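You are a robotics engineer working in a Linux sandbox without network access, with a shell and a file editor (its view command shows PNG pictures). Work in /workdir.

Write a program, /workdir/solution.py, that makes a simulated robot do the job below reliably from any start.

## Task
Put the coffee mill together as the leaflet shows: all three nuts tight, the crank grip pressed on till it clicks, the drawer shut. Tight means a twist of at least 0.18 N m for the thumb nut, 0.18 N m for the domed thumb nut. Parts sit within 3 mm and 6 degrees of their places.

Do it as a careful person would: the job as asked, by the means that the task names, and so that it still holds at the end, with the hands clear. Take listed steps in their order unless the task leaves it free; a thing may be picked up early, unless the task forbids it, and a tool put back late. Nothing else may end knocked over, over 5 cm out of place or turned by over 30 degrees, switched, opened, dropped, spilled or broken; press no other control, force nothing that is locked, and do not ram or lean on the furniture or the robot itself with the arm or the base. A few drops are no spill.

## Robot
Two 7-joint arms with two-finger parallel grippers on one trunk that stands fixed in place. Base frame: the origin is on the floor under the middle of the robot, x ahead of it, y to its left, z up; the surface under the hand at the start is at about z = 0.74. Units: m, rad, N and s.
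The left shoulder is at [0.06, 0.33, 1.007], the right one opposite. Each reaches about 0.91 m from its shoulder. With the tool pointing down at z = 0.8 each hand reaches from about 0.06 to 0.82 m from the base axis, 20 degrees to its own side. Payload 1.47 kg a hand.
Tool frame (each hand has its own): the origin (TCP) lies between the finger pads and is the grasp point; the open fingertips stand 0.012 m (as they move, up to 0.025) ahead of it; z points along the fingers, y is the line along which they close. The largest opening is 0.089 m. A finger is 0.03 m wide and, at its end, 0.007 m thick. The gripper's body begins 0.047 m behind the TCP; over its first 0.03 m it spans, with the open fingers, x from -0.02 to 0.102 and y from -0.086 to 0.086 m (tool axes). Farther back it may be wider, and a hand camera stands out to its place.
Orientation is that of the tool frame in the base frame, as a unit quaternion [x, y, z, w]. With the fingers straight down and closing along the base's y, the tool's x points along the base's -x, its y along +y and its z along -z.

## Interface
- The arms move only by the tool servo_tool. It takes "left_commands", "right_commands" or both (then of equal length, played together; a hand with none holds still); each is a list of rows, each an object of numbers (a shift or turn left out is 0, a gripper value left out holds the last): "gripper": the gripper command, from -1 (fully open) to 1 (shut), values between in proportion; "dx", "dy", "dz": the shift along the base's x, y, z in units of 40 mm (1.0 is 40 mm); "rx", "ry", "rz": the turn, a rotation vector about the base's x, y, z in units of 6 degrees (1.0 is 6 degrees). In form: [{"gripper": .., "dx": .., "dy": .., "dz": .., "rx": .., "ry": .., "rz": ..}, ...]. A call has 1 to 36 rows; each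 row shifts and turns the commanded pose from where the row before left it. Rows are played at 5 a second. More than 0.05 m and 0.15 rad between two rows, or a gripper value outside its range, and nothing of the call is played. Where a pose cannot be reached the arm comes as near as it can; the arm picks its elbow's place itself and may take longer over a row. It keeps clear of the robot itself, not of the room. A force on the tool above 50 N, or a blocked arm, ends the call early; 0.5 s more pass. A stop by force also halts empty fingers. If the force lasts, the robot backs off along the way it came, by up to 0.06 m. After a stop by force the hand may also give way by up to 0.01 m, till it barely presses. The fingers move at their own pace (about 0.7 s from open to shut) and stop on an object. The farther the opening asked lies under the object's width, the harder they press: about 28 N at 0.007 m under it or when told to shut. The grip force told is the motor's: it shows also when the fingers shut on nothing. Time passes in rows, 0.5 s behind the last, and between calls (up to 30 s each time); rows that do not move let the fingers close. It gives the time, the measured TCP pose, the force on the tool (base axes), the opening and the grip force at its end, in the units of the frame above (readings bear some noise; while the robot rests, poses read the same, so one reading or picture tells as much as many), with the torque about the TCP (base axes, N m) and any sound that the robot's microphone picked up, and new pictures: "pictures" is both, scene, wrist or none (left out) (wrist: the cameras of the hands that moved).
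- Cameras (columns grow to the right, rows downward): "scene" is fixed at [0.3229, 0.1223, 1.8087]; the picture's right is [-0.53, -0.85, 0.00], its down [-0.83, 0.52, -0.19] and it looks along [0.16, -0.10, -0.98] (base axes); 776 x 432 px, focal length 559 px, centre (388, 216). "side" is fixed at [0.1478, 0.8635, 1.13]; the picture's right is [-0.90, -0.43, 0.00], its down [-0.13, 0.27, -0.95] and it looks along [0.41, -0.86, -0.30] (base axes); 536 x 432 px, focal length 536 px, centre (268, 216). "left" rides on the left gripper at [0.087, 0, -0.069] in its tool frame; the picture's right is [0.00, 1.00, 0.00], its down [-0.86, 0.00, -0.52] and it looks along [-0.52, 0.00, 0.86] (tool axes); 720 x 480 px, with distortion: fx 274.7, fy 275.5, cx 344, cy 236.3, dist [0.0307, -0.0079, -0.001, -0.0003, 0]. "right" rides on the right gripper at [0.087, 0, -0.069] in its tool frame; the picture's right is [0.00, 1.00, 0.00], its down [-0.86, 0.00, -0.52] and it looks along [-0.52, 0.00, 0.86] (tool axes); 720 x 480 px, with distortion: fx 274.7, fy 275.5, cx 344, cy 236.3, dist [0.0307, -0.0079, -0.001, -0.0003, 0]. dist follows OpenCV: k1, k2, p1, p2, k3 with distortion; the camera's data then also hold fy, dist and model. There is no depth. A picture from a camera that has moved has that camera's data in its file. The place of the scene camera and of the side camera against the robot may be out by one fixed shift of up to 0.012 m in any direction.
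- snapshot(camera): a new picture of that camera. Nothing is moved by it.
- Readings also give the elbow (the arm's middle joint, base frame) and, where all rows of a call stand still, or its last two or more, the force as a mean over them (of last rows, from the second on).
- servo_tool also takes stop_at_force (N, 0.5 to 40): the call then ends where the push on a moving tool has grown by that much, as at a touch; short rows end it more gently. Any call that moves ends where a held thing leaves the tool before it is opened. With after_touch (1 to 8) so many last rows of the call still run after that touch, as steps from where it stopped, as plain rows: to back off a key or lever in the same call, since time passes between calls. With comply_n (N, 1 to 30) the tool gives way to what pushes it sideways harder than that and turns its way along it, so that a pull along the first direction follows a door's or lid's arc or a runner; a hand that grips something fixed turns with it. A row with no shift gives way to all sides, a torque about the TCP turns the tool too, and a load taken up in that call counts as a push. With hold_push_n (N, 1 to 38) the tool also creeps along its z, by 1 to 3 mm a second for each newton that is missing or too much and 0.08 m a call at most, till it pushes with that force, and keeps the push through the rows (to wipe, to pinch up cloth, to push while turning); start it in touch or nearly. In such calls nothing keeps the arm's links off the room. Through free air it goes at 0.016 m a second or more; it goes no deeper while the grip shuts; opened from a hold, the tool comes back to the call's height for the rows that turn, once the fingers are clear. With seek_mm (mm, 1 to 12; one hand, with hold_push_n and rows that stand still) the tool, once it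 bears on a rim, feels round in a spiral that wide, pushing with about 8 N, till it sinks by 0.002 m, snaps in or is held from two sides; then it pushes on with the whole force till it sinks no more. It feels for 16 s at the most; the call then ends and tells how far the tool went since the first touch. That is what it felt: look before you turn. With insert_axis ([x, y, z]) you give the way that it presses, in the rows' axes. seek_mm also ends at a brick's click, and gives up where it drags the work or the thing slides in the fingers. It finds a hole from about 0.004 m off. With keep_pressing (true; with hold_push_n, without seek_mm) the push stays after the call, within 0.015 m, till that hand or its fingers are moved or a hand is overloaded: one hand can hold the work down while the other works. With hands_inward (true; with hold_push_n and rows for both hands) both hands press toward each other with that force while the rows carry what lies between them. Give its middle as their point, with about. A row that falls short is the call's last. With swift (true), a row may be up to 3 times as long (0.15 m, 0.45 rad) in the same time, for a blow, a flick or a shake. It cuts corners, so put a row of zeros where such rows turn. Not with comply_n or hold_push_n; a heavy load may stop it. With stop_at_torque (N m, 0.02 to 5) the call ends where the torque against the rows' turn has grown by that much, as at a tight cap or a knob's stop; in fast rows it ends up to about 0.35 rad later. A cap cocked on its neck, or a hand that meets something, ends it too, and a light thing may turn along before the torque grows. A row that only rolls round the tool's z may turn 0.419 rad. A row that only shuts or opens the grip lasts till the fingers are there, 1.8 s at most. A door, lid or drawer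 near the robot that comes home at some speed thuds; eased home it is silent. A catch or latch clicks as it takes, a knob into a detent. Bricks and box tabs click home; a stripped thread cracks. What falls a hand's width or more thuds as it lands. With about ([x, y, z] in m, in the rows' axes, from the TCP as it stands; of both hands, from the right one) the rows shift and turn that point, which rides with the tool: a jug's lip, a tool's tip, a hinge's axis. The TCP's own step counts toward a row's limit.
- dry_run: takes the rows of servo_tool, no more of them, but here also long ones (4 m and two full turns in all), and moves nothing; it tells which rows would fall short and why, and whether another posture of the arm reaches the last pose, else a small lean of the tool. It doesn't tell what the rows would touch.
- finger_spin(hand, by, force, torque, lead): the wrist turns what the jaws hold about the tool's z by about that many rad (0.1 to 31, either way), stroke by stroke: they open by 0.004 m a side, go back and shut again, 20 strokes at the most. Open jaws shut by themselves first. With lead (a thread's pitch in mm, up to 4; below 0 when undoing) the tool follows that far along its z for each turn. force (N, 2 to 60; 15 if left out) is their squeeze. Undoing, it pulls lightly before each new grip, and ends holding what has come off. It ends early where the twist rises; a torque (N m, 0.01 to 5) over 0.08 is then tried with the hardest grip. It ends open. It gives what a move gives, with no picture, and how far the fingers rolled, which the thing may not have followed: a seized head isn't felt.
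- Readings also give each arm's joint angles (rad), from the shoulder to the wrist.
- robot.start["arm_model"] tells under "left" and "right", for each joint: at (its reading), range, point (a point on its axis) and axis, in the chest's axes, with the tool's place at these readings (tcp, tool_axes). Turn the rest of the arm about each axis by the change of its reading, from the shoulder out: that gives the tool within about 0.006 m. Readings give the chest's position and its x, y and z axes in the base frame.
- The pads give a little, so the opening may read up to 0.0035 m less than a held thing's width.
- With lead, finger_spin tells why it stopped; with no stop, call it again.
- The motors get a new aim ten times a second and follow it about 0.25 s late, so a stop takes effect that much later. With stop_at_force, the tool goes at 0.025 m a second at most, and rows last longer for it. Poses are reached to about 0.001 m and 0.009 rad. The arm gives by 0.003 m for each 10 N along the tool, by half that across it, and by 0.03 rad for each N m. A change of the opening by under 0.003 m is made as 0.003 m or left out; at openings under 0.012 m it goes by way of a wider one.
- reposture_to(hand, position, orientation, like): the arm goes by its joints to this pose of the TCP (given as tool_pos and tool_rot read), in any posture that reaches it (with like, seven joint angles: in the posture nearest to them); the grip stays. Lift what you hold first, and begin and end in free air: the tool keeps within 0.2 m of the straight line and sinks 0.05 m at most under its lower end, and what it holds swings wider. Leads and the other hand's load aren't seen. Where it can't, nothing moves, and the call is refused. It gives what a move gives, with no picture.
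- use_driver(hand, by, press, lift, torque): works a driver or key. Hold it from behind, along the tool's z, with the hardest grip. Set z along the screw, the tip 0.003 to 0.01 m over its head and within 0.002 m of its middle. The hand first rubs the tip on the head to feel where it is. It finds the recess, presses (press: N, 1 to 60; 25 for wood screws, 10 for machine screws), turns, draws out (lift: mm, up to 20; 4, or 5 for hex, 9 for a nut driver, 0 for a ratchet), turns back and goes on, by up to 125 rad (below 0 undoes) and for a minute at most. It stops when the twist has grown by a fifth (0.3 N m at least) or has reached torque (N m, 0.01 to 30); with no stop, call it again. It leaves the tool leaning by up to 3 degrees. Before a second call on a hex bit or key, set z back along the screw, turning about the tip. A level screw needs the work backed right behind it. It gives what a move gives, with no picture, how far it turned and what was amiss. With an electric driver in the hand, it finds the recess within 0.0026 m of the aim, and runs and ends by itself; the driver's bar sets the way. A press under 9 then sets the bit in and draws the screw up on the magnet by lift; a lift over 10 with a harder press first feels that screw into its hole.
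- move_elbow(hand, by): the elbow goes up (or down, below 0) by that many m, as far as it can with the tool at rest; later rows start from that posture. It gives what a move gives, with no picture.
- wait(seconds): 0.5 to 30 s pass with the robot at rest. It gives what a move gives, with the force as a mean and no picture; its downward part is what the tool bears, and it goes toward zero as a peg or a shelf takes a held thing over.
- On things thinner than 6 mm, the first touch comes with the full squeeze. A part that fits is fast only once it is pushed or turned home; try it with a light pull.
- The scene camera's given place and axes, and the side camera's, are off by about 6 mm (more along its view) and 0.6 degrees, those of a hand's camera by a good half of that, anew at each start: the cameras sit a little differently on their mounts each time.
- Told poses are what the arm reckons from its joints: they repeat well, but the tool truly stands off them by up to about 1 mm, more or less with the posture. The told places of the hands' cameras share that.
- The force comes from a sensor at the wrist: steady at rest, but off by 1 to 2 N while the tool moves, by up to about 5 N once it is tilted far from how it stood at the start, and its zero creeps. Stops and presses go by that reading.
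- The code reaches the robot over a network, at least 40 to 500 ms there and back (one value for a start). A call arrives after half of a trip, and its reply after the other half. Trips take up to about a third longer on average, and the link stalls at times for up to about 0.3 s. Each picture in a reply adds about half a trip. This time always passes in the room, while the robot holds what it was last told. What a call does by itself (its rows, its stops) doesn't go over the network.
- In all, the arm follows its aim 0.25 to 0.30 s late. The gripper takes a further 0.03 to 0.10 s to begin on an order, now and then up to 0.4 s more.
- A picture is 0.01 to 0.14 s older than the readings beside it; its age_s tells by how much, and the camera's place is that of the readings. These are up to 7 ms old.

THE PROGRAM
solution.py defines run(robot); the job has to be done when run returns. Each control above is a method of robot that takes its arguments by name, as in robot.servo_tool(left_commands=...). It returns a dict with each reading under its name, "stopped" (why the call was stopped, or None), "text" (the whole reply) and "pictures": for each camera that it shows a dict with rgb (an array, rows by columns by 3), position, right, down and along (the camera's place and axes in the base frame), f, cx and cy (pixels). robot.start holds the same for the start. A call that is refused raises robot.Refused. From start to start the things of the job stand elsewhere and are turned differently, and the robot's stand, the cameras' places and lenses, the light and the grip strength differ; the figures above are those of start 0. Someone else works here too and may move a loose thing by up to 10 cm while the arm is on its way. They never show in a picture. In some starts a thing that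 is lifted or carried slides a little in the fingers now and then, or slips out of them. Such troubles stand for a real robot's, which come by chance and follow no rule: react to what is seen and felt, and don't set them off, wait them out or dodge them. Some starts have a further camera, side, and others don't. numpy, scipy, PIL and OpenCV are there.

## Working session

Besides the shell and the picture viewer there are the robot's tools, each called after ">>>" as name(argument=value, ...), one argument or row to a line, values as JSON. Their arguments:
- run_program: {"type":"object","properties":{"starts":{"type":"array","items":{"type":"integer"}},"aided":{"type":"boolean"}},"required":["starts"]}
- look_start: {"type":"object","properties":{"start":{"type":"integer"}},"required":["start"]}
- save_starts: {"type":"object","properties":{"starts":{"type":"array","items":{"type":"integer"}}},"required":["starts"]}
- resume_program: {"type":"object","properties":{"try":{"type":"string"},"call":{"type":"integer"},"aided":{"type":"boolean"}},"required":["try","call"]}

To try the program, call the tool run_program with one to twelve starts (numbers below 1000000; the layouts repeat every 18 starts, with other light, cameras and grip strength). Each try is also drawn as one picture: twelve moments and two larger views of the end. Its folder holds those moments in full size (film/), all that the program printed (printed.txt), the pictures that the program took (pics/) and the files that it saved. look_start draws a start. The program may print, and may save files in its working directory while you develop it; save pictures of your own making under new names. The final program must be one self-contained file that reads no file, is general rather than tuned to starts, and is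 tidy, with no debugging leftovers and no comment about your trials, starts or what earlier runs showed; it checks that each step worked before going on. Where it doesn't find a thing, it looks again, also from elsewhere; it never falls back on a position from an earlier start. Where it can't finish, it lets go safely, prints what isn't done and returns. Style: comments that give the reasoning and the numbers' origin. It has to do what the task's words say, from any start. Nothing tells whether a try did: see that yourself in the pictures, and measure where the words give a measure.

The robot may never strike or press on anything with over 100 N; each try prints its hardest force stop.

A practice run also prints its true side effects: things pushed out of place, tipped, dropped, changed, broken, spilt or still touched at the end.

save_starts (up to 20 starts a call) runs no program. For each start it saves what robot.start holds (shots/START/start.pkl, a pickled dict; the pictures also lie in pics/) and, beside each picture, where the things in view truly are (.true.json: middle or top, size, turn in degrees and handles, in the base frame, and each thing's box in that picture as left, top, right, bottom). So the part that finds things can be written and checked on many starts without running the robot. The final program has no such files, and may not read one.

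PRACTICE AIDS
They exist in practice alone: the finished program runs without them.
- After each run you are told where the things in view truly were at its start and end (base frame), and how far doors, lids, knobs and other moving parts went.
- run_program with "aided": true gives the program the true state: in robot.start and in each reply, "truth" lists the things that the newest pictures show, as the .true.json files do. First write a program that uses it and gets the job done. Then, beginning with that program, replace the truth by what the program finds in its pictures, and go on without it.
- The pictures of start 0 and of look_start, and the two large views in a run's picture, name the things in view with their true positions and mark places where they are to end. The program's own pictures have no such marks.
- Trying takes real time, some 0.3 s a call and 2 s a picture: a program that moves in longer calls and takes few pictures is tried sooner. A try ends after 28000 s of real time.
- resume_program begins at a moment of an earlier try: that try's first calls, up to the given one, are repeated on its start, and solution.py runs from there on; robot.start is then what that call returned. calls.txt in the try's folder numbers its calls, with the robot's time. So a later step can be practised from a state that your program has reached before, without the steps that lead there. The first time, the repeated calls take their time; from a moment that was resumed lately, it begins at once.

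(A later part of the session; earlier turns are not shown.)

```bash
cd /workdir; ls; ls runs | tail -15; wc -l src/*; cat dev/mk.sh
```

```text
dev
pics
runs
shots
solution.py
src
start0
view
029_start27
029_start28
029_start32
030_start27
031_start40
031_start42
031_start43
031_start44
031_start47
031_start48
031_start49
031_start51
031_start52
031_start53
032_start53
    91 src/a_base.py
   157 src/b_shapes.py
   281 src/c_see.py
   286 src/d_find.py
   196 src/e_arm.py
   179 src/f_plan.py
   205 src/g_bench.py
   216 src/h_handle.py
   380 src/i_job.py
  1991 total
cd /workdir
if [ "$1" = final ]; then cat src/*.py > solution.py; else cat src/*.py dev/hook.py dev/${1:-trace}.py > solution.py; fi
python -c "import ast;ast.parse(open('/workdir/solution.py').read())"; wc -l solution.py
```

```bash
cd /workdir; cat src/i_job.py
```

```text
# ---------------------------------------------------------------- putting the mill together

# For each part, in mm: the height of its seat in the mill, how far above that it first meets the mill, and
# how far above it the part is let go. Nuts rest on their threads, and the grip on its catch; ring, bush and
# washer are guided by then and drop the last bit, which keeps the fingers off the mill.
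SEATS = {"spindle": (64, 8, 0), "ring": (72, 14, 7), "hopper": (86, 59.5, 0), "nut": (91, 11, 6),
         "bush": (134, 49.5, 4), "washer": (146, 37.5, 2), "crank": (154, 29.5, 0), "dome": (172, 11.5, 6),
         "grip": (157.2, 15.8, 2)}
TIGHT = 0.27        # N m: half as much again as the task asks, and under the 0.3 at which the pads slip
GIVE = 0.15 * MM    # the arm gives so far for each newton across the tool


def sideways(spin=0.0, *offset):
    """A step of the tool: a turn about the vertical, and a shift."""
    return np.r_[np.hstack(offset) if offset else np.zeros(3), 0, 0, spin]


class Job(Handler):
    """The leaflet's steps."""

    def part(self, kind):
        return next(part for part in self.mill.riders if part.kind == kind)

    def site_gaps(self, poses, part):
        """How far a part keeps from the body's base, 145 mm square, at each pose of that."""
        return norm((np.abs(placed(np.linalg.inv(poses), part.skin[:60])[..., :2]) - 0.0725).clip(0)).min(-1)

    def site_costs(self, poses):
        """How well each pose of the body suits the work.

        The left hand turns all three nuts. With the body turned 141 degrees from that arm's bearing,
        each stud leaves it the widest swing, the slot faces it, and the crank points between the arms.
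        """
        middles = poses[:, :2, 3]
        bearings = np.arctan2(*(middles - self.left.shoulder[:2]).T[::-1])
        askew = wrap(np.arctan2(poses[:, 1, 0], poses[:, 0, 0]) - bearings + 141 * DEG)
        left, right = (norm(middles - arm.shoulder[:2]) for arm in self.arms)
        # A part that is closer than 12 mm is moved aside first, which caps its cost.
        return (askew / (20 * DEG)) ** 4 + ((left - 0.53) / 0.08) ** 4 + (right / 0.66) ** 12 \
            + sum((0.035 / self.site_gaps(poses, part).clip(12 * MM)) ** 2 for part in self.loose())

    def site(self):
        """The best pose for the body: off the boards, well on the table, and where wood shows or is only hidden."""
        body, wood = self.mill, self.bare.copy()
        for thing in (body, *self.loose()):
            wood |= within(thing.middle, thing.shape.radius + 0.02)
        free = (self.relief(body, *self.loose()).heights(MAP, 3) < TABLE + MM) \
            & (ndimage.distance_transform_edt(self.top) * MAP_CELL > 0.02)
        places = MAP[::3, ::3][(free & within(self.left.shoulder, 0.64) & within(self.right.shoulder, 0.75))[::3, ::3]]
        poses = np.array([shift(place) @ turn(Z, math.atan2(*(place - self.left.shoulder)[1::-1]) + angle * DEG)
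                          for place in places for angle in range(-161, -120, 10)] + [body.pose])
        sole = placed(poses, grid(*[np.linspace(-0.075, 0.075, 12)] * 2, [0]).reshape(-1, 3))
        cells = ((sole - MAP[0, 0]) / MAP_CELL + 0.5).astype(int)[..., :2].clip(0, np.array(free.shape) - 1).T
        costs = self.site_costs(poses) + np.where(free[tuple(cells)].all(0), 100 * (~wood[tuple(cells)]).mean(0), np.inf)
        costs[-1] = self.site_costs(poses[-1:])[0] - 2      # it stays unless another pose is clearly better
        return poses[costs.argmin()]

    def place_body(self):
        self.empty_hands()
        if self.setbacks:       # something may have come to lie on the site
            self.survey()
        body = self.mill
        self.orient_mill()
        for _ in range(6):
            self.reserved = site = self.site()
            if np.array_equal(site, body.pose):
                return
            crowd = [part for part in self.loose() if self.site_gaps(site, part) < 12 * MM]
            if crowd:
                self.clear_away(crowd[0])
                continue
            grasps, relief = Grasps(body), self.relief(body)
            self.bare |= within(body.middle, 0.11)
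            self.carry_over(body, grasps, *(Holds(self.arms, grasps, [pose], relief) for pose in (body.pose, site)))
            self.orient_mill()
        raise Trouble("the body doesn't come to stand as it should")

    def sight(self, arm, base):
        """One picture that shows both how the part sits in the hand and where its base stands."""
        view, guess, others = arm.check_hold(), base.at(base.pose), self.others(base)
        fit([guess], [view], others, (2.5, 1.2, 0.7), doubt((2, 2, 0.3), (0.1, 0.1, 1 if base is self.mill else 4)))
        if match(guess, [view], others) < FAINT:
            raise Trouble(f"the {base.kind} is no longer where it was")
        base.move(guess.pose)

    def line_up(self, arm, base, seat, height):
        """Brings the held part to a height above its seat, which is given in the base's frame."""
        self.travel(arm, raised(base.pose @ seat, height) @ arm.grasp)
        self.sight(arm, base)
        if arm.lower(raised(base.pose @ seat, height) @ arm.grasp) > 3 * MM:
            raise Trouble(f"something is in the way of the {arm.part.kind}")
        self.sight(arm, base)
        arm.settle(raised(base.pose @ seat, height) @ arm.grasp)

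    def work_in(self, arm, pose):
        """Lowers the held part to the pose, feeling for the way where it catches. True if it gets there."""
        part, down = arm.part, {"hold_push_n": 3, "insert_axis": [0, 0, -1]}

        def left():
            return part.pose[2, 3] - pose[2, 3]

        for _ in range(4):
            # What is set on its seat goes on till it touches, as it may have slid in the fingers.
            beyond = 0 if part.kind in ("ring", "bush", "washer") else 12 * MM
            arm.feel(raised(arm.tool, -left() - beyond), step=2 * MM)
            stuck = left()
            if stuck < 2.5 * MM:
                return True
            # The hopper's holes must find the studs, and the crank the flats of the hexagon, 60 degrees apart.
            if part.kind in ("hopper", "crank") and stuck < 20 * MM:
                sweep = [-1.2] * 30 + [1.2] * 60 if part.kind == "crank" else [-0.25] * 10 + [0.25] * 20 + [-0.25] * 10
                for first in range(0, len(sweep), 5):
                    hub = (part.pose[:3, 3] - arm.tool[:3, 3]).tolist()
                    arm.send([sideways(angle * DEG) for angle in sweep[first:first + 5]], about=hub, **down)
                    if left() < stuck - 3 * MM:
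                        break
            if left() > stuck - 2 * MM:
                arm.send([np.zeros(6)] * 3, seek_mm=4, **down)
            if left() > stuck - 1.5 * MM:
                break
        return False

    def follow_crank(self, views):
        """Finds where the crank points by now: it turns freely with the spindle."""
        crank = self.part("crank")
        others = self.others(crank)
        _, turned = best_first(best_shift(crank.at(crank.pose @ around), views, others, 2, np.zeros((1, 3)))
                               for around in headings(4))[0]
        fitted = [(weight * max(fit([guess], views, others, prior=doubt(1, (0.3, 0.3, 4))), 1), guess)
                  for weight, guess in ((1.5, crank.at(crank.pose)), (1, turned))]
        crank.move(best_first(fitted)[0][1].pose)

    def is_seated(self, part, base, seat, slack=0.0):
        """Looks whether the part is at its seat, or up to the slack above it, and notes it if so."""
        drawer = part.kind == "drawer"      # only its front shows, and the slot keeps it level
        sides = [heading(base.pose) - angle * DEG for angle in (55, 125) if drawer]
        views = self.locate_mill(self.look_round(part.at(base.pose @ seat), 2, sides, part))
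        if part.kind in ("dome", "grip"):
            self.follow_crank(views)
        goal = base.pose @ seat
        guess = part.at(raised(goal, slack))
        fit([guess], views, self.others(part), (2.5, 1.2, 0.7), doubt((3, 3, 0.5), 0.3) if drawer else doubt(3, 4))
        off = difference(guess.pose, goal)
        seated = match(guess, views, self.others(part)) > FAINT and norm(off[:2]) < 3 * MM \
            and -3 * MM < off[2] < slack + 3 * MM and norm(off[3:5]) < 6 * DEG
        self.note(part, seated)
        if seated:      # only the crank is free to stand otherwise than its seat
            part.move(raised(goal, slack) @ turn(Z, off[5] * (part.kind == "crank")))
        return seated

    def note(self, part, mounted):
        for group in (self.things, self.mill.riders):
            if part in group:
                group.remove(part)
        (self.mill.riders if mounted else self.things).append(part)

    def point_crank(self, arm, crank, lead=0.0):
        """Turns the crank, and the spindle with it, to point as in the leaflet: to the right of the drawer."""
        pose, angle = crank.pose, wrap(heading(self.mill.pose) - heading(crank.pose))
        count = int(abs(angle) / (3 * DEG)) + 1
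        arm.send([sideways((angle + lead) / count)] * count, about=(pose[:3, 3] - arm.tool[:3, 3]).tolist())
        crank.move(pose @ turn(Z, angle))

    def mount(self, part, base, seat):
        """Brings a part from the table to its seat."""
        _, entry, release = np.array(SEATS[part.kind]) * MM
        arm, goal, opening = self.fetch(part, raised(base.pose @ seat, release), 38 * DEG * (part.kind == "crank"))
        target = inverse(base.pose) @ goal
        for _ in range(3):
            self.line_up(arm, base, target, entry - release + 8 * MM)
            if self.work_in(arm, base.pose @ target):
                break
        else:
            raise Trouble(f"the {part.kind} doesn't go on")
        if part.kind == "crank":
            self.point_crank(arm, part)
        arm.let_go(opening)

    def install(self, part, x=0.0, y=0.0):
        """Fits a part x and y mm off the axis of the mill or, for the grip, of the crank's hub, and makes it fast."""
        base = self.part("crank") if part.kind == "grip" else self.mill
        height, _, release = np.array(SEATS[part.kind]) * MM
        seat = shift(x * MM, y * MM, TABLE + height - base.pose[2, 3])
        finish = {"nut": self.fasten, "dome": self.fasten, "grip": self.press_grip}.get(part.kind)
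        slack = release if finish else 0
        if not self.setbacks or self.left.part or self.right.part or not self.is_seated(part, base, seat, slack):
            self.mount(part, base, seat)
            if not self.is_seated(part, base, seat, slack):
                raise Trouble(f"the {part.kind} doesn't sit in its place")
        if finish:
            finish(part)
            if not self.is_seated(part, base, seat):
                raise Trouble(f"the {part.kind} isn't down on its seat")

    def descend(self, arm, goal, width, alone=True):
        """Takes an empty hand down to a tight spot."""
        self.travel(arm, goal, width, alone)
        if arm.lower(goal) > 3 * MM:
            raise Trouble(f"something is in the way of the {arm.name} hand")
        arm.settle(goal)

    def swing_round(self, nut, hindrance=None):
        """The left tool's pose at the start of a stroke on the nut, and the angle that it may turn from there."""
        arm, axis = self.left, np.r_[nut.pose[:2, 3], TABLE + SEATS[nut.kind][0] * MM]
        behind = math.atan2(*(axis - arm.shoulder)[1::-1]) + 180 * DEG
        # The fingertips reach down to 6 mm above the seat: they hold the knurl all along its way.
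        tools = np.array([raised(shift(axis), 6 * MM + finger_reach(0.025)) @ pointing(behind + angle * DEG)
                          for angle in range(-160, 161, 5)])
        able = (strain(arm, tools) < np.inf) & (hand_clearance(arm, tools, self.relief(nut), 0.034, 0.025) > 2.5 * MM)
        if hindrance:
            able &= hindrance.gap(placed(tools, hand_points(0.034, 0.025)), hindrance.WIDE) > 5 * MM
        runs, _ = ndimage.label(able)
        run = np.flatnonzero(runs == np.bincount(runs, able).argmax())
        if not able.any() or len(run) < 8:
            raise Trouble(f"the left hand has no room to turn the {nut.kind}")
        spare = max(len(run) - 25, 0) // 2      # 120 degrees a stroke are enough
        return tools[run[-1 - spare]], (len(run) - 1 - 2 * spare) * 5 * DEG

    def screw(self, nut, hindrance=None):
        """Turns a nut down, stroke by stroke, till the wrist feels it tight."""
        arm = self.left
        start, stroke = self.swing_round(nut, hindrance)
        self.descend(arm, start, 0.034, alone=not hindrance)
        count, rest_force, rest_torque = math.ceil(stroke / (22 * DEG)), arm.force, arm.torque
        snug, twist = False, 0
        arm.grip(0)
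        for _ in range(round(12 * 2 * math.pi / stroke)):       # the threads are six turns long
            if not arm.holds(nut.kind):
                raise Trouble(f"the fingers missed the {nut.kind}")
            if snug:
                # The twist grows by up to 0.035 N m a degree, too fast for a stop that comes 0.25 s late.
                for _ in range(int(stroke / (2 * DEG))):
                    arm.send([sideways(-2 * DEG)])
                    twist = arm.torque[2] - rest_torque[2]
                    if twist > TIGHT:
                        break
                snug = twist > 0.06
            else:       # the pitch is 1 mm
                snug = arm.send([sideways(-stroke / count, 0, 0, -stroke / count / (2 * math.pi) * MM)] * count,
                                stop_at_torque=0.12)
            if twist > 0.8 * TIGHT:         # a weak grip slips a little sooner
                break
            # A push from the side shows that the hand isn't on the nut's axis. Half of it is yielded to.
            back = sideways(wrap(yaw(start) - yaw(arm.tool)), (arm.force - rest_force)[:2] * GIVE / 2,
                            start[2, 3] - arm.tool[2, 3])
            arm.send([np.zeros(6)] + [back / count] * count + [np.zeros(6)] * 2, [0.034] * (count + 2) + [0])
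        else:
            raise Trouble(f"the {nut.kind} doesn't get tight")
        arm.grip(0.034)
        nut.move(shift(nut.pose[:2, 3], TABLE + SEATS[nut.kind][0] * MM))

    def fork_crank(self):
        """Puts the right hand's fingers to both sides of the crank's pin, nearly level to leave the left hand room."""
        arm, crank, relief = self.right, self.part("crank"), self.relief()
        pin = carry(crank.pose, np.array([THROW, 0, 17]) * MM)
        tools = np.array([shift(pin) @ pointing(heading(crank.pose) + skew * DEG, tilt * DEG) @ shift(0, 0, -0.012)
                          for skew in range(-45, 46, 15) for tilt in (55, 65, 75)])
        costs = strain(arm, tools) + crowding(hand_clearance(arm, tools, relief, 0.03, 0.013)) \
            + 6 * (1 + dot(tools[:, :3, 2], crank.pose[:3, 0])) - 15 * tools[:, 2, 2] + self.whim(len(tools))
        self.park(self.left)
        for fork in tools[np.argsort(costs)[:np.isfinite(costs).sum()]]:
            if arm.reaches(sum(self.route(arm, arm.tool, fork, relief), []) + [fork]):
                self.descend(arm, fork, 0.03)
                arm.grip(0)
                if not 3 * MM < arm.width < 10 * MM:        # the pin is 6.6 mm thick
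                    raise Trouble("the fingers missed the crank's pin")
                # The crank has to sink freely under the nut, so the pin gets 3 mm of play, which are 2 degrees.
                arm.grip(0.0125)
                return self.point_crank(arm, crank, 2 * DEG)
        raise Trouble("the right hand can't hold the crank")

    def fasten(self, nut):
        """Screws a nut tight. The spindle would turn along with the domed one, so the crank is held meanwhile."""
        if nut.kind == "nut":
            return self.screw(nut)
        self.fork_crank()
        self.screw(nut, Relief([carry(self.right.tool, hand_points(0.013, 0.013))]))
        self.park(self.left)
        self.right.grip(0.03)

    def shut_tool(self, tools):
        """The arm and the one of the tool poses that suit shut fingers best."""
        relief = self.relief()
        costs = np.array([strain(arm, tools) + crowding(hand_clearance(arm, raised(tools, 10 * MM), relief, 0, 0))
                          for arm in self.arms]) + self.whim((2, len(tools)))
        if costs.min() == np.inf:
            raise Trouble("no hand can push there")
        return self.arms[cheapest(costs)[0]], tools[cheapest(costs)[1]]

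    def press_grip(self, grip):
        """Presses on the grip's top with shut fingers, as it would slide between the pads, till it clicks."""
        top = carry(grip.pose, grip.shape.high[2] * Z)
        arm, tool = self.shut_tool(np.array([raised(shift(top), finger_reach(0)) @ around @ DOWN
                                             for around in headings(15)]))
        self.descend(arm, raised(tool, 6 * MM), 0)
        if not arm.feel(raised(tool, -6 * MM), step=2 * MM):
            raise Trouble("the fingers missed the grip")
        for force in (12, 20, 27, 33, 38):
            if not self.clicked():
                arm.send([np.zeros(6)] * 12, hold_push_n=force)
        arm.rise(30 * MM)
        if not self.clicked():
            raise Trouble("the grip doesn't click")

    def clicked(self):
        return any(sound in arm.heard for arm in self.arms for sound in ("snap", "click"))

    def insert_drawer(self, drawer):
        """Slides the drawer half-way in, 5 mm above the slot's floor: as far as the fingers on its wall allow."""
        outside, halfway = shift(0, -0.145, 0.018), shift(0, -0.068, 0.018)
        arm, _, opening = self.fetch(drawer, self.mill.pose @ halfway)
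        self.travel(arm, self.mill.pose @ outside @ arm.grasp)
        arm.check_hold()
        if arm.lower(self.mill.pose @ outside @ arm.grasp) > 3 * MM:
            raise Trouble("something is in the way of the drawer")
        # The camera now faces away from the mill, so the slot is felt for; it has under 1 mm of play a side.
        for aside in (0, -1, 1, -2, 2, -3, 3, -4, 4):
            start, end = (self.mill.pose @ shift(aside * MM, 0, 0) @ place @ arm.grasp for place in (outside, halfway))
            arm.settle(start)
            arm.feel(end, step=3 * MM)
            if norm(difference(end, arm.tool)[:3]) < 12 * MM:
                break
            arm.move(start, step=10 * MM)
        else:
            raise Trouble("the drawer doesn't go into its slot")
        if not arm.feel(raised(arm.tool, -12 * MM), 2.5, 1.5 * MM):
            arm.move(start, step=10 * MM)
            raise Trouble("the slot's floor isn't under the drawer")
        arm.let_go(opening)
        self.note(drawer, True)
        arm.rise(40 * MM)

    def install_drawer(self, drawer):
        """Puts the drawer in and pushes its knob. There is no catch, and the mill itself slides at about 10 N."""
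        if drawer not in self.mill.riders:
            self.insert_drawer(drawer)
        arm, tool = self.shut_tool(np.array([self.mill.pose @ shift(0, -0.175, 0.052) @ pointing(90 * DEG, tilt * DEG)
                                             for tilt in (-20, -25)]))
        inward, seat = self.mill.pose[:3, 1], shift(0, -0.0212, 0.013)
        self.descend(arm, tool, 0)
        # With the drawer shut the TCP stands 110 mm from the mill's axis.
        arm.feel(shift(0.072 * inward) @ tool, 5, 1.5 * MM)
        arm.move(shift(-0.03 * inward) @ arm.tool, step=10 * MM)
        drawer.move(self.mill.pose @ seat)
        if not self.is_seated(drawer, self.mill, seat):
            self.note(drawer, True)     # it is in the slot all the same, and needs another push
            raise Trouble("the drawer isn't shut")

    def steps(self):
        """The leaflet's steps in their order: what each is called, and the call that does it."""
        yield "find the parts", self.survey
        yield "stand the body ready", self.place_body
        for kind in ("spindle", "ring", "hopper"):
            yield f"fit the {kind}", self.install, self.loose(kind)[0]
        for nut, side in zip(self.loose("nut"), (1, -1)):
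            yield "screw a thumb nut on", self.install, nut, side * STUD, side * STUD
        for kind in ("bush", "washer", "crank", "dome"):
            yield f"fit the {kind}", self.install, self.loose(kind)[0]
        for arm in self.arms:
            arm.heard = ""      # from here on a click is the grip's
        yield "press the grip on", self.install, self.loose("grip")[0], THROW
        yield "put the drawer in", self.install_drawer, self.loose("drawer")[0]


def run(robot):
    job = Job(robot)
    for name, *call in job.steps():
        try:
            job.persist(*call)
        except Trouble as trouble:
            print(f"Not done: {name} ({trouble}), and the leaflet's steps after that.")
            break
    else:
        print("The mill is put together.")
    try:
        job.persist(job.finish)
    except Trouble:
        print("The hands couldn't be brought clear.")
```

```bash
cd /workdir; cat src/a_base.py src/b_shapes.py
```

```text
"""Puts the coffee mill together with two arms, by sight and touch."""
import copy
import functools
import itertools
import math

import cv2
import numpy as np
from scipy import ndimage
from scipy.linalg import block_diag
from scipy.spatial.transform import Rotation

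MM = 0.001
DEG = math.pi / 180
X, Y, Z = np.eye(3)
TABLE = 0.74                # height of the table top, from the task
HANDS = ("left", "right")


# ---------------------------------------------------------------- poses
# A pose is a 4 x 4 matrix that takes points of a part or a tool to the base frame.

def shift(*offset):
    pose = np.eye(4)
    pose[:3, 3] = np.hstack(offset)
    return pose


def turn(axis, angle=1.0):
    pose = np.eye(4)
    pose[:3, :3] = Rotation.from_rotvec(np.asarray(axis) * angle).as_matrix()
    return pose


def raised(pose, height):
    return shift(0, 0, height) @ pose


def inverse(pose):
    back = np.eye(4)
    back[:3, :3] = pose[:3, :3].T
    back[:3, 3] = -pose[:3, 3] @ pose[:3, :3]
    return back


def carry(pose, points):
    return points @ pose[:3, :3].T + pose[:3, 3]


def nudged(pose, step):
    """The pose shifted by step[:3] and turned about its own origin by step[3:], in base axes."""
    return shift(pose[:3, 3] + step[:3]) @ turn(step[3:]) @ shift(-pose[:3, 3]) @ pose


def difference(pose, start):
    """The step that nudges start to pose."""
    return np.r_[pose[:3, 3] - start[:3, 3],
                 Rotation.from_matrix(pose[:3, :3] @ start[:3, :3].T).as_rotvec()]


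def heading(pose):
    return math.atan2(pose[1, 0], pose[0, 0])


def lean(pose):
    return math.acos(np.clip(pose[2, 2], -1, 1))


def levelled(pose):
    """The like pose that stands flat on the table."""
    return shift(pose[:2, 3], TABLE) @ turn(Z, heading(pose))


def wrap(angle, period=2 * math.pi):
    return (angle + period / 2) % period - period / 2


def dot(a, b):
    return (a * b).sum(-1)


def norm(vectors):
    return np.linalg.norm(vectors, axis=-1)


def unit(vectors):
    return vectors / (norm(vectors)[..., None] + 1e-12)


def grid(*axes):
    return np.stack(np.meshgrid(*axes, indexing="ij"), -1)


# ---------------------------------------------------------------- shapes

class Solid:
    """An outline swept round a rectangle, all in mm.

    The outline lists (distance outside the rectangle, height) from the bottom up; core is the
    rectangle's half size. A core of nothing gives a turned part, a distance of 0 a sharp box.
    A solid without material is a hole in the solids before it.
    """

    def __init__(self, material, outline, core=(0, 0), at=(0, 0, 0), about=(0, 0, 0)):
        self.material = material
        self.outline = np.array(outline, float) * MM
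        self.core = np.array(core, float) * MM
        self.pose = shift(np.array(at) * MM) @ turn(about, DEG)

    def holds(self, points):
        local = carry(inverse(self.pose), points)
        out = np.abs(local[..., :2]) - self.core
        distance = norm(np.maximum(out, 0)) + np.minimum(out.max(-1), 0)
        return distance < np.interp(local[..., 2], *self.outline.T[::-1], left=-1, right=-1)

    def edges(self, spacing):
        """Rows of (point, tangent, face normal, next face normal).

        Creases have no normals, as they show from every side. The other rows lie on a round
        flank, and show only where it turns away from the camera.
        """
        rows, nothing = [], np.zeros(3)
        angles = (np.arange(48) + 0.5) * 7.5 * DEG

        def outward(angle):
            return np.array([math.cos(angle), math.sin(angle), 0])

        def rim(angle, distance, height):
            way = outward(angle)
            corner = np.sign(way) * np.r_[self.core + min(distance, 0), 0]
            return corner + max(distance, 0) * way + height * Z

        def line(a, b, normals=(nothing, nothing)):
            count = max(1, round(norm(b - a) / spacing))
            if norm(b - a) > 1e-5:
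                rows.extend([a + (b - a) * (k + 0.5) / count, unit(b - a), *normals] for k in range(count))

        for distance, height in self.outline:
            count = 4 * max(2, round(distance * math.pi / 2 / spacing))
            for start in np.arange(count) * 2 * math.pi / count:
                a, middle, b = start + np.array([1e-6, 0.5, 1 - 1e-6]) * 2 * math.pi / count
                line(rim(a - 1e-5, distance, height), rim(a, distance, height))
                if distance > 0:
                    rows.append([rim(middle, distance, height), outward(middle + 90 * DEG), nothing, nothing])
        for low, high in zip(self.outline, self.outline[1:]):
            wider, rise = high - low
            if max(low[0], high[0]) <= 0:
                for angle in angles[6::12]:
                    line(rim(angle, *low), rim(angle, *high))
            elif rise > 0.3 * MM:
                for angle in angles:
                    normals = [rise * outward(angle + side * 3.75 * DEG) - wider * Z for side in (-1, 1)]
                    line(rim(angle, *low), rim(angle, *high), normals)
        rows = np.array(rows) @ self.pose[:3, :3].T
        rows[:, 0] += self.pose[:3, 3]
        return rows


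class Shape:
    """A thing's geometry: its edges, a sample of its coloured surface and a grid of distances."""

    def __init__(self, cell, solids, turned=False):
        self.cell, self.turned = cell * MM, turned
        edges = np.vstack([solid.edges(1.5 * self.cell) for solid in solids])
        self.low, self.high = edges[:, 0].min(0), edges[:, 0].max(0)
        self.middle, self.radius = (self.low + self.high) / 2, norm(self.high - self.low) / 2
        self.origin = self.low - 11.5 * self.cell
        cells = grid(*(np.arange(a, b + 12 * self.cell, self.cell) for a, b in zip(self.origin, self.high)))
        owner = np.zeros(cells.shape[:3], int)
        for number, solid in enumerate(solids, 1):
            owner[solid.holds(cells)] = number if solid.material else 0
        outside, inside = (ndimage.distance_transform_edt(mask) for mask in (owner == 0, owner > 0))
        self.distances = (np.where(owner, 0.5 - inside, outside - 0.5) * self.cell).astype(np.float32)
        slope = np.stack(np.gradient(ndimage.gaussian_filter(self.distances, 0.8)), -1)

        self.edges = edges[np.abs(self.distance(edges[:, 0])) < 1.3 * self.cell]
        self.edge_out = unit(slope[self.index(self.edges[:, 0])])
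        self.surface = cells[inside == 1]
        self.flip = shift(2 * self.middle) @ turn(Y, 180 * DEG)
        skin = np.argwhere(inside == 1)
        skin = tuple(skin[np.random.default_rng(0).permutation(len(skin))[:3000]].T)
        self.skin_out = unit(slope[skin])
        self.skin = cells[skin] + self.skin_out * self.cell / 2
        self.materials = np.array([solids[number - 1].material for number in owner[skin]])

    def index(self, points):
        cells = ((points - self.origin) / self.cell + 0.5).astype(np.int32)
        return tuple(cells[..., axis].clip(0, size - 1) for axis, size in enumerate(self.distances.shape))

    def distance(self, points):
        """How far the points lie outside the shape; under 0 inside, and no more than the grid's rim."""
        return self.distances[self.index(points)]


def rod(material, radius, bottom, top, x=0, y=0):
    return Solid(material, [(radius, bottom), (radius, top)], at=(x, y, 0))


def box(material, half_x, half_y, bottom, top, x=0, y=0):
    return Solid(material, [(0, bottom), (0, top)], (half_x, half_y), (x, y, 0))


STUD = 52.3         # mm from the mill's axis along x and y, for both studs
THROW = 85          # mm from the crank's hub to its pin
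BOARD = 8           # mm, the thickness of the drying boards


def make_shapes():
    """The parts as measured in close pictures; z is up as they sit in the mill."""
    studs = [(STUD, STUD), (-STUD, -STUD)]
    return {
        "body": Shape(1.5, [
            Solid("walnut", [(4, 0), (4, 11), (2, 13)], (68.5, 68.5)),
            box("walnut", 62.5, 62.5, 13, 62.5), box(None, 45, 56.5, 13, 62.5, y=-6),
            box("walnut", 68.2, 68.2, 62.5, 86), rod(None, 26, 72, 86), rod(None, 21.3, 62.5, 72),
            box("iron", 21.3, 3.2, 64, 72), rod("iron", 11.7, 64, 72), rod(None, 5, 64, 72),
            *(rod("steel", 2.8, 86, 102, *stud) for stud in studs)]),
        "spindle": Shape(0.8, [
            rod("steel", 4, 0, 8), Solid("steel", [(16, 8), (16, 11.5), (8, 28)]),
            rod("steel", 4.6, 28, 91), rod("steel", 4.4, 91, 107.5), rod("steel", 3, 107.5, 119.5)], True),
        "ring": Shape(0.8, [rod("ceramic", 24.8, 0, 24), rod(None, 20.3, 0, 24)], True),
        "hopper": Shape(1.2, [
            Solid("red", [(7.2, 0), (7.2, 4.7)], (57, 57)), *(rod(None, 3.5, 0, 4.7, *stud) for stud in studs),
            Solid("red", [(29.3, 4.7), (29.6, 15), (36.3, 25), (40.6, 48)]),
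            Solid(None, [(24.5, 0), (26, 14), (33.3, 24), (38.6, 48)]),
            box("iron", 38, 3.8, 42, 46.5), rod("iron", 10.8, 38, 48), rod(None, 5.4, 38, 48)]),
        "nut": Shape(0.6, [rod("brass", 7.4, 0, 4.9), rod("brass", 12.5, 4.9, 15.7), rod(None, 3.3, 0, 15.7)], True),
        "bush": Shape(0.6, [rod("white", 8.8, 0, 11.7), rod(None, 5.5, 0, 11.7)], True),
        "washer": Shape(0.6, [rod("black", 19, 0, 7.8), rod(None, 5.5, 0, 7.8)], True),
        "crank": Shape(0.7, [
            rod("steel", 10.8, 0, 17.3), box("steel", 33, 5.6, 0.5, 4.7, x=43), rod("steel", 9.6, 0.5, 4.7, x=THROW),
            rod("steel", 3.3, 4.7, 19, x=THROW), rod(None, 4.4, 0, 17.3)]),
        "dome": Shape(0.6, [
            rod("steel", 7.8, 0, 4.9), Solid("steel", [(12.4, 4.9), (12.4, 16), (8, 21.2)]),
            rod(None, 3.9, 0, 12)], True),
        "grip": Shape(0.7, [
            Solid("beech", [(9.7, 0), (9.7, 7.2), (15, 16.4), (15, 26.4), (9, 33.5)]), rod(None, 3.4, 0, 15)], True),
        "drawer": Shape(1.2, [
            box("beech", 43.6, 54.2, 0, 37.8, y=11.2), box(None, 40.4, 52.6, 2.5, 37.8, y=9.6),
            box("walnut", 50.8, 2.8, 0.3, 47.5, y=-45.8),
            Solid("brass", [(4.5, 0), (4.5, 8), (9, 11), (9, 18)], at=(0, -49, 24.8), about=(90, 0, 0))]),
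        "big board": Shape(2, [
            Solid("grey", [(12, 0), (12, BOARD)], (83, 158)), rod("grey", 16, 8, 17, -55, 122),
            rod(None, 4.5, 8, 17, -55, 122), *(box("grey", 18, 3, 8, 15, -60, y) for y in (-124, -44))]),
        "small board": Shape(2, [Solid("grey", [(12, 0), (12, BOARD)], (83, 88))]),
        "leaflet": Shape(5, [
            Solid("paper", [(0, -5), (0, 0)], (210, 148.5), (0, 67, 132.5), (63, 0, 0))]),
    }
```

```bash
cd /workdir; cat src/c_see.py
```

```text
# ---------------------------------------------------------------- pictures

def finger_reach(width):
    """How far the fingertips stand ahead of the TCP: they swing on 55 mm links as they close."""
    return 0.0246 - (0.055 - math.sqrt(0.055 ** 2 - (width / 2 - 0.009) ** 2))


def finger_corners(width):
    """Corners of the convex pieces of both fingers, pad and links, in the tool frame."""
    tip, inner = finger_reach(width), width / 2
    sections = [[(0.015, 0, 0.007, 0), (0.015, 0, 0.009, -0.02), (0.015, 0, 0.012, -0.039)],
                [(0.016, 0.002, 0.014, -0.034), (0.019, 0, 0.034, -0.052), (0.019, 0, 0.04, -0.075)]]
    return [np.array([(sx * x, side * (inner + y), tip + z) for x, *ys, z in piece for y in ys for sx in (-1, 1)])
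            for piece in sections for side in (-1, 1)]


def sample(image, pixels):
    """Values of the image at pixel positions (..., 2), interpolated."""
    flat = pixels.reshape(-1, 2).astype(np.float32)
    padded = np.resize(flat, (len(flat) // 1000 + 1, 1000, 2))
    values = cv2.remap(image, padded, None, cv2.INTER_LINEAR, borderMode=cv2.BORDER_REPLICATE)
    return values.reshape(-1, *image.shape[2:])[:len(flat)].reshape(pixels.shape[:-1] + image.shape[2:])


def doubled(ways):
    """Unit vectors at twice their angle, which makes opposite ways alike."""
    return np.stack([ways[..., 0] ** 2 - ways[..., 1] ** 2, 2 * ways[..., 0] * ways[..., 1]], -1)


class Eye:
    """What is learnt of a hand's camera: how it sits off its told place, and how it tints."""

    def __init__(self):
        self.mount = np.eye(4)
        self.wood = np.ones(3, np.float32)


# The hand cameras in the tool frame, from the task: right, down, along and place.
CAMERA = shift(0.0868, 0, -0.069) @ turn(Y, -31.14 * DEG) @ turn(Z, 90 * DEG)


# Each material's usual colour and its spread, against the table's wood under the same light:
# the logarithms of brightness, of red over green and of green over blue.
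COLOURS = {
    "wood": ((0.1, 0, 0), (0.7, 0.11, 0.13)), "beech": ((-0.3, 0.07, 0.07), (0.9, 0.12, 0.16)),
    "walnut": ((-1.9, 0.18, -0.1), (0.6, 0.2, 0.3)), "red": ((-1.7, 1.45, -0.43), (0.9, 0.4, 0.3)),
    "brass": ((-1.0, 0.07, 1.25), (1.0, 0.25, 0.45)), "steel": ((-0.1, -0.4, -0.66), (0.9, 0.2, 0.24)),
    "iron": ((-2.3, -0.3, -0.62), (0.9, 0.25, 0.25)), "black": ((-1.7, -0.41, -0.7), (0.55, 0.16, 0.18)),
    "ceramic": ((0.4, -0.38, -0.56), (0.8, 0.11, 0.12)), "white": ((0.6, -0.42, -0.63), (0.8, 0.11, 0.12)),
    "grey": ((0.05, -0.5, -0.78), (0.6, 0.13, 0.13)), "paper": ((0.95, -0.41, -0.63), (0.5, 0.11, 0.11)),
}


class View:
    """One picture of a hand's camera, without distortion and in linear light."""

    def __init__(self, picture, eye, width):
        self.eye, self.width = eye, width
        self.told = shift(picture["position"])
        self.told[:3, :3] = Rotation.from_matrix(
            np.column_stack([picture[axis] for axis in ("right", "down", "along")])).as_matrix()
        self.focal = np.array([picture["f"], picture.get("fy", picture["f"])])
        self.centre = np.array([picture["cx"], picture["cy"]])
        self.size = np.array(picture["rgb"].shape[1::-1])
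        lens = np.array([[self.focal[0], 0, self.centre[0]], [0, self.focal[1], self.centre[1]], [0, 0, 1]])
        source = cv2.initUndistortRectifyMap(lens, np.array(picture.get("dist", np.zeros(5)), float), None, lens,
                                             tuple(self.size.tolist()), cv2.CV_32FC2)[0]
        linear = (picture["rgb"].astype(np.float32) / 255) ** 2.2
        self.light = cv2.GaussianBlur(cv2.remap(linear, source, None, cv2.INTER_CUBIC), (0, 0), 0.6).clip(0)
        self.outside = ((source < 3) | (source > self.size - 4)).any(-1)
        self.outside[-int(0.1 * self.size[1]):] = True      # the palm fills the lowest tenth
        fingers = np.zeros(self.outside.shape, np.uint8)
        for corners in finger_corners(width):
            seen = carry(inverse(CAMERA @ eye.mount), corners)
            cv2.fillConvexPoly(fingers, cv2.convexHull(self.pixels(seen).astype(np.int32)), 1)
        self.fingers = cv2.dilate(fingers, np.ones((15, 15))) > 0

    @property
    def pose(self):
        return self.told @ self.eye.mount

    def from_tool(self):
        """The same picture in the tool's frame, where a held part stands still."""
        view = copy.copy(self)
        view.told = CAMERA
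        return view

    def pixels(self, seen):
        return seen[..., :2] / np.maximum(seen[..., 2:], 0.01) * self.focal + self.centre

    def project(self, points):
        return self.pixels(carry(inverse(self.pose), points))

    def scale(self, points):
        """Pixels for each mm at the points."""
        return self.focal[0] * MM / np.maximum(norm(points - self.pose[:3, 3]), 0.08)

    def motion(self, points):
        """Pixels moved for each metre that the points move: (n, 2, 3)."""
        seen, axes = carry(inverse(self.pose), points), self.pose[:3, :3].T
        return (axes[:2] - (seen[:, :2] / seen[:, 2:])[..., None] * axes[2]) * (self.focal / seen[:, 2:])[..., None]

    def shows(self, points):
        """Which points lie in the picture and aren't behind the gripper."""
        seen = carry(inverse(self.pose), points)
        column, row = np.moveaxis(np.clip(self.pixels(seen), 0, self.size - 1).astype(int), -1, 0)
        between_pads = np.abs(carry(CAMERA @ self.eye.mount, seen)[..., 1]) < self.width / 2 - 1.5 * MM
        return (seen[..., 2] > 0.04) & ~self.outside[row, column] & (between_pads | ~self.fingers[row, column])

    @functools.lru_cache(14)
    def field(self, blur):
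        """Edge directions as doubled angles, so that both polarities add up; length 0 to 1."""
        tone = cv2.log(self.light / self.eye.wood + 0.05)
        gx, gy = (cv2.Sobel(tone, -1, *order, scale=1 / 8) for order in ((1, 0), (0, 1)))
        xx, yy, xy = (cv2.transform(a * b, np.full((1, 3), 1 / 3)) for a, b in ((gx, gx), (gy, gy), (gx, gy)))
        field = np.dstack([xx - yy, 2 * xy]) / (xx + yy + 0.06 ** 2)[..., None]     # 6 % a pixel is half an edge
        field[self.outside] = 0
        return cv2.GaussianBlur(field, (0, 0), blur)

    @functools.lru_cache(8)
    def rings(self, radius):
        """How well the edges round each pixel run in a ring of about that many pixels."""
        span = np.arange(-int(1.6 * radius), int(1.6 * radius) + 1)
        way = grid(span, span)[..., ::-1]
        ring = np.exp(-0.5 * ((norm(way) / radius - 1.05) / 0.2) ** 2)
        kernel = doubled(unit(way)) * ring[..., None] / ring.sum()
        return sum(cv2.filter2D(self.field(0.7)[..., k], -1, kernel[..., k]) for k in (0, 1))

    @functools.lru_cache(20)
    def likeness(self, material):
        """How much each pixel looks like the material, from 0 to 1."""
        mixes = np.array([[1 / 3, 1 / 3, 1 / 3], [1, -1, 0], [0, 1, -1]])
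        usual, spread = np.array(COLOURS[material])
        off = cv2.transform(cv2.log(self.light / self.eye.wood + 0.02), np.c_[mixes, -usual] / spread[:, None])
        return 1 / (1 + cv2.transform(off ** 2, np.full((1, 3), 1 / 6)) ** 2)


class Thing:
    """A part or a piece of the surroundings, with the pose where it was last seen."""

    def __init__(self, kind, shape, pose):
        self.kind, self.shape, self.pose = kind, shape, pose
        self.riders = []        # the parts that are mounted on it

    def move(self, pose):
        for rider in self.riders:
            rider.pose = pose @ inverse(self.pose) @ rider.pose
        self.pose = pose

    def at(self, pose):
        twin = Thing(self.kind, self.shape, self.pose)
        twin.riders = [rider.at(rider.pose) for rider in self.riders]
        twin.move(pose)
        return twin

    @property
    def parts(self):
        return [self, *self.riders]

    @property
    def middle(self):
        return carry(self.pose, self.shape.middle)

    @property
    def skin(self):
        return carry(self.pose, self.shape.skin)

    def distance(self, points):
        return self.shape.distance(carry(inverse(self.pose), points))


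RAY_STEPS = np.cumsum(np.linspace(1.5, 7, 48)) * MM      # fine near the point, 0.2 m in all


def in_sight(view, thing, points, outward, others):
    """Which points of the thing's surface the camera sees."""
    start = points + outward * thing.shape.cell
    ray = unit(view.pose[:3, 3] - start)
    clear = view.shows(points)
    for other in {thing, *others}:
        towards = other.middle - start
        along = (towards * ray).sum(-1)
        near = clear & (norm(towards - along.clip(0, RAY_STEPS[-1])[:, None] * ray) < other.shape.radius)
        if near.any():
            steps = RAY_STEPS[RAY_STEPS < along[near].max() + other.shape.radius]
            passed = start[near, None] + ray[near, None] * steps[:, None]
            clear[near] = (other.distance(passed) > 0).all(-1)
    return clear


def visible_edges(view, thing, others=(), pitch=2.5):
    """Points on the edges that the camera sees, some pixels apart, and the edges' normals in the picture."""
    point, tangent, first, second = thing.shape.edges.transpose(1, 0, 2)
    ray = carry(inverse(thing.pose), view.pose[:3, 3]) - point
    chosen = np.flatnonzero((first * ray).sum(-1) * (second * ray).sum(-1) <= 0)
    share = 2 * thing.shape.cell * view.focal[0] / norm(ray[chosen]) / pitch
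    chosen = chosen[np.arange(len(chosen)) * 0.618034 % 1 < share]      # the golden ratio thins evenly
    axes = thing.pose[:3, :3].T
    points = carry(thing.pose, point[chosen])
    clear = np.flatnonzero(in_sight(view, thing, points, thing.shape.edge_out[chosen] @ axes, others))
    # Edges that fall together in the picture count once.
    clear = clear[np.unique(np.rint(view.project(points[clear]) / pitch) @ (1, 1000), return_index=True)[1]]
    along = unit(np.einsum("nij,nj->ni", view.motion(points[clear]), tangent[chosen[clear]] @ axes))
    return points[clear], along[:, ::-1] * (-1, 1)


def visible_skin(view, thing, others=(), most=200):
    """Points on the faces that the camera sees, and their materials."""
    points = carry(thing.pose, thing.shape.skin[:most])
    outward = thing.shape.skin_out[:most] @ thing.pose[:3, :3].T
    facing = np.flatnonzero((outward * unit(view.pose[:3, 3] - points)).sum(-1) > 0.3)
    chosen = facing[in_sight(view, thing, points[facing], outward[facing], others)]
    return points[chosen], thing.shape.materials[chosen]


def edges_across(view, points, normals, half):
    """The picture's edges along each point's normal: how many pixels off, and how clear (0 to 1)."""
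    steps = np.arange(-half - 1, half + 2)
    strip = view.project(points)[:, None] + steps[:, None] * normals[:, None]
    aside = normals[:, None, ::-1] * (-1, 1)
    left, right = (sample(view.light, strip + side * aside) / view.eye.wood for side in (-1, 1))
    level = ndimage.uniform_filter1d((left + right).mean(-1) / 2, 7, axis=1, mode="nearest") + 0.05
    slope = np.sqrt((np.gradient((left + right) / 2, axis=1) ** 2).mean(-1))
    contrast = (slope ** 2 - (((right - left) / 2) ** 2).mean(-1)).clip(0) / level ** 2
    before, here, after = slope[:, :-2], slope[:, 1:-1], slope[:, 2:]
    peak = (here >= before) & (here > after)
    offsets = steps[1:-1] + peak * (after - before) / (2 * (2 * here - before - after).clip(1e-9))
    return offsets, peak * (contrast / (contrast + 0.06 ** 2))[:, 1:-1]


def doubt(place, angle):
    """The information of a pose that is known to so many mm and degrees."""
    return np.diag(1 / np.r_[np.ones(3) * place * MM, np.ones(3) * angle * DEG] ** 2)


def fit(things, views, others=(), spreads=(2.5, 1), prior=doubt(5, 10), eyes=()):
    """Moves the things, and the given eyes on their mounts, till the edges lie on those in the views.

    In each round every point is drawn to the picture's edges near it, within a spread (mm) that narrows
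    to under a pixel. Each view may be off by half a millimetre, as the arm's told pose is. Gives the
    evidence: how much of the pictures' edges is explained, less a charge for edges that don't show.
    """
    starts, mounts = [thing.pose for thing in things], [eye.mount for eye in eyes]
    count = 6 * (len(things) + len(eyes))
    step = np.zeros(count + 2 * len(views))
    known = block_diag(*[prior] * len(things), *[doubt(5, 0.5)] * len(eyes), np.eye(2 * len(views)) / (0.5 * MM) ** 2)
    for spread in spreads:
        half = int(2 * spread * max(view.scale(thing.middle) for view in views for thing in things)) + 3
        found = []
        for (k, thing), (j, view) in itertools.product(enumerate(things), enumerate(views)):
            points, normals = map(np.vstack, zip(*(visible_edges(view, part, (*thing.parts, *others))
                                                   for part in thing.parts)))
            if len(points) < 5:
                continue
            push = np.einsum("ni,nij->nj", normals, view.motion(points))
            rows, axes = np.zeros((len(points), len(step))), view.told[:3, :3]
            rows[:, 6 * k:6 * k + 6] = np.hstack([push, np.cross(points - thing.pose[:3, 3], push)])
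            rows[:, count + 2 * j:count + 2 * j + 2] = push @ axes[:, :2]
            if view.eye in eyes:
                first = 6 * (len(things) + eyes.index(view.eye))
                rows[:, first:first + 6] = -np.hstack([push @ axes, np.cross(points - view.pose[:3, 3], push) @ axes])
            found.append((rows, *edges_across(view, points, normals, half), spread * view.scale(points)[:, None]))
        if not found:
            return 0
        rows, offsets, clarity, widest = map(np.vstack, zip(*found))
        moved = np.hstack([difference(thing.pose, start) for thing, start in zip(things, starts)]
                          + [difference(eye.mount, mount) for eye, mount in zip(eyes, mounts)] + [0, 0] * len(views))
        step[:count] = 0
        for width in np.geomspace(np.maximum(widest, 1), 0.8, 14):
            merit = clarity * np.exp(-0.5 * ((offsets - (rows @ step)[:, None]) / width) ** 2)
            # 0.3 stands for "no edge here"; neighbouring points share their errors, so each counts a third.
            shares = merit / (merit.sum(1, keepdims=True) + 0.3) / 3
            step = np.linalg.solve(rows.T @ (rows * shares.sum(1)[:, None]) + known,
                                   rows.T @ (shares * offsets).sum(1) - known @ moved)
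        for thing, change in zip(things, step[:count].reshape(-1, 6)):
            thing.move(nudged(thing.pose, change))
        for eye, change in zip(eyes, step[:count].reshape(-1, 6)[len(things):]):
            eye.mount = nudged(eye.mount, change)
    return (merit.max(1) - 0.35).sum()
```

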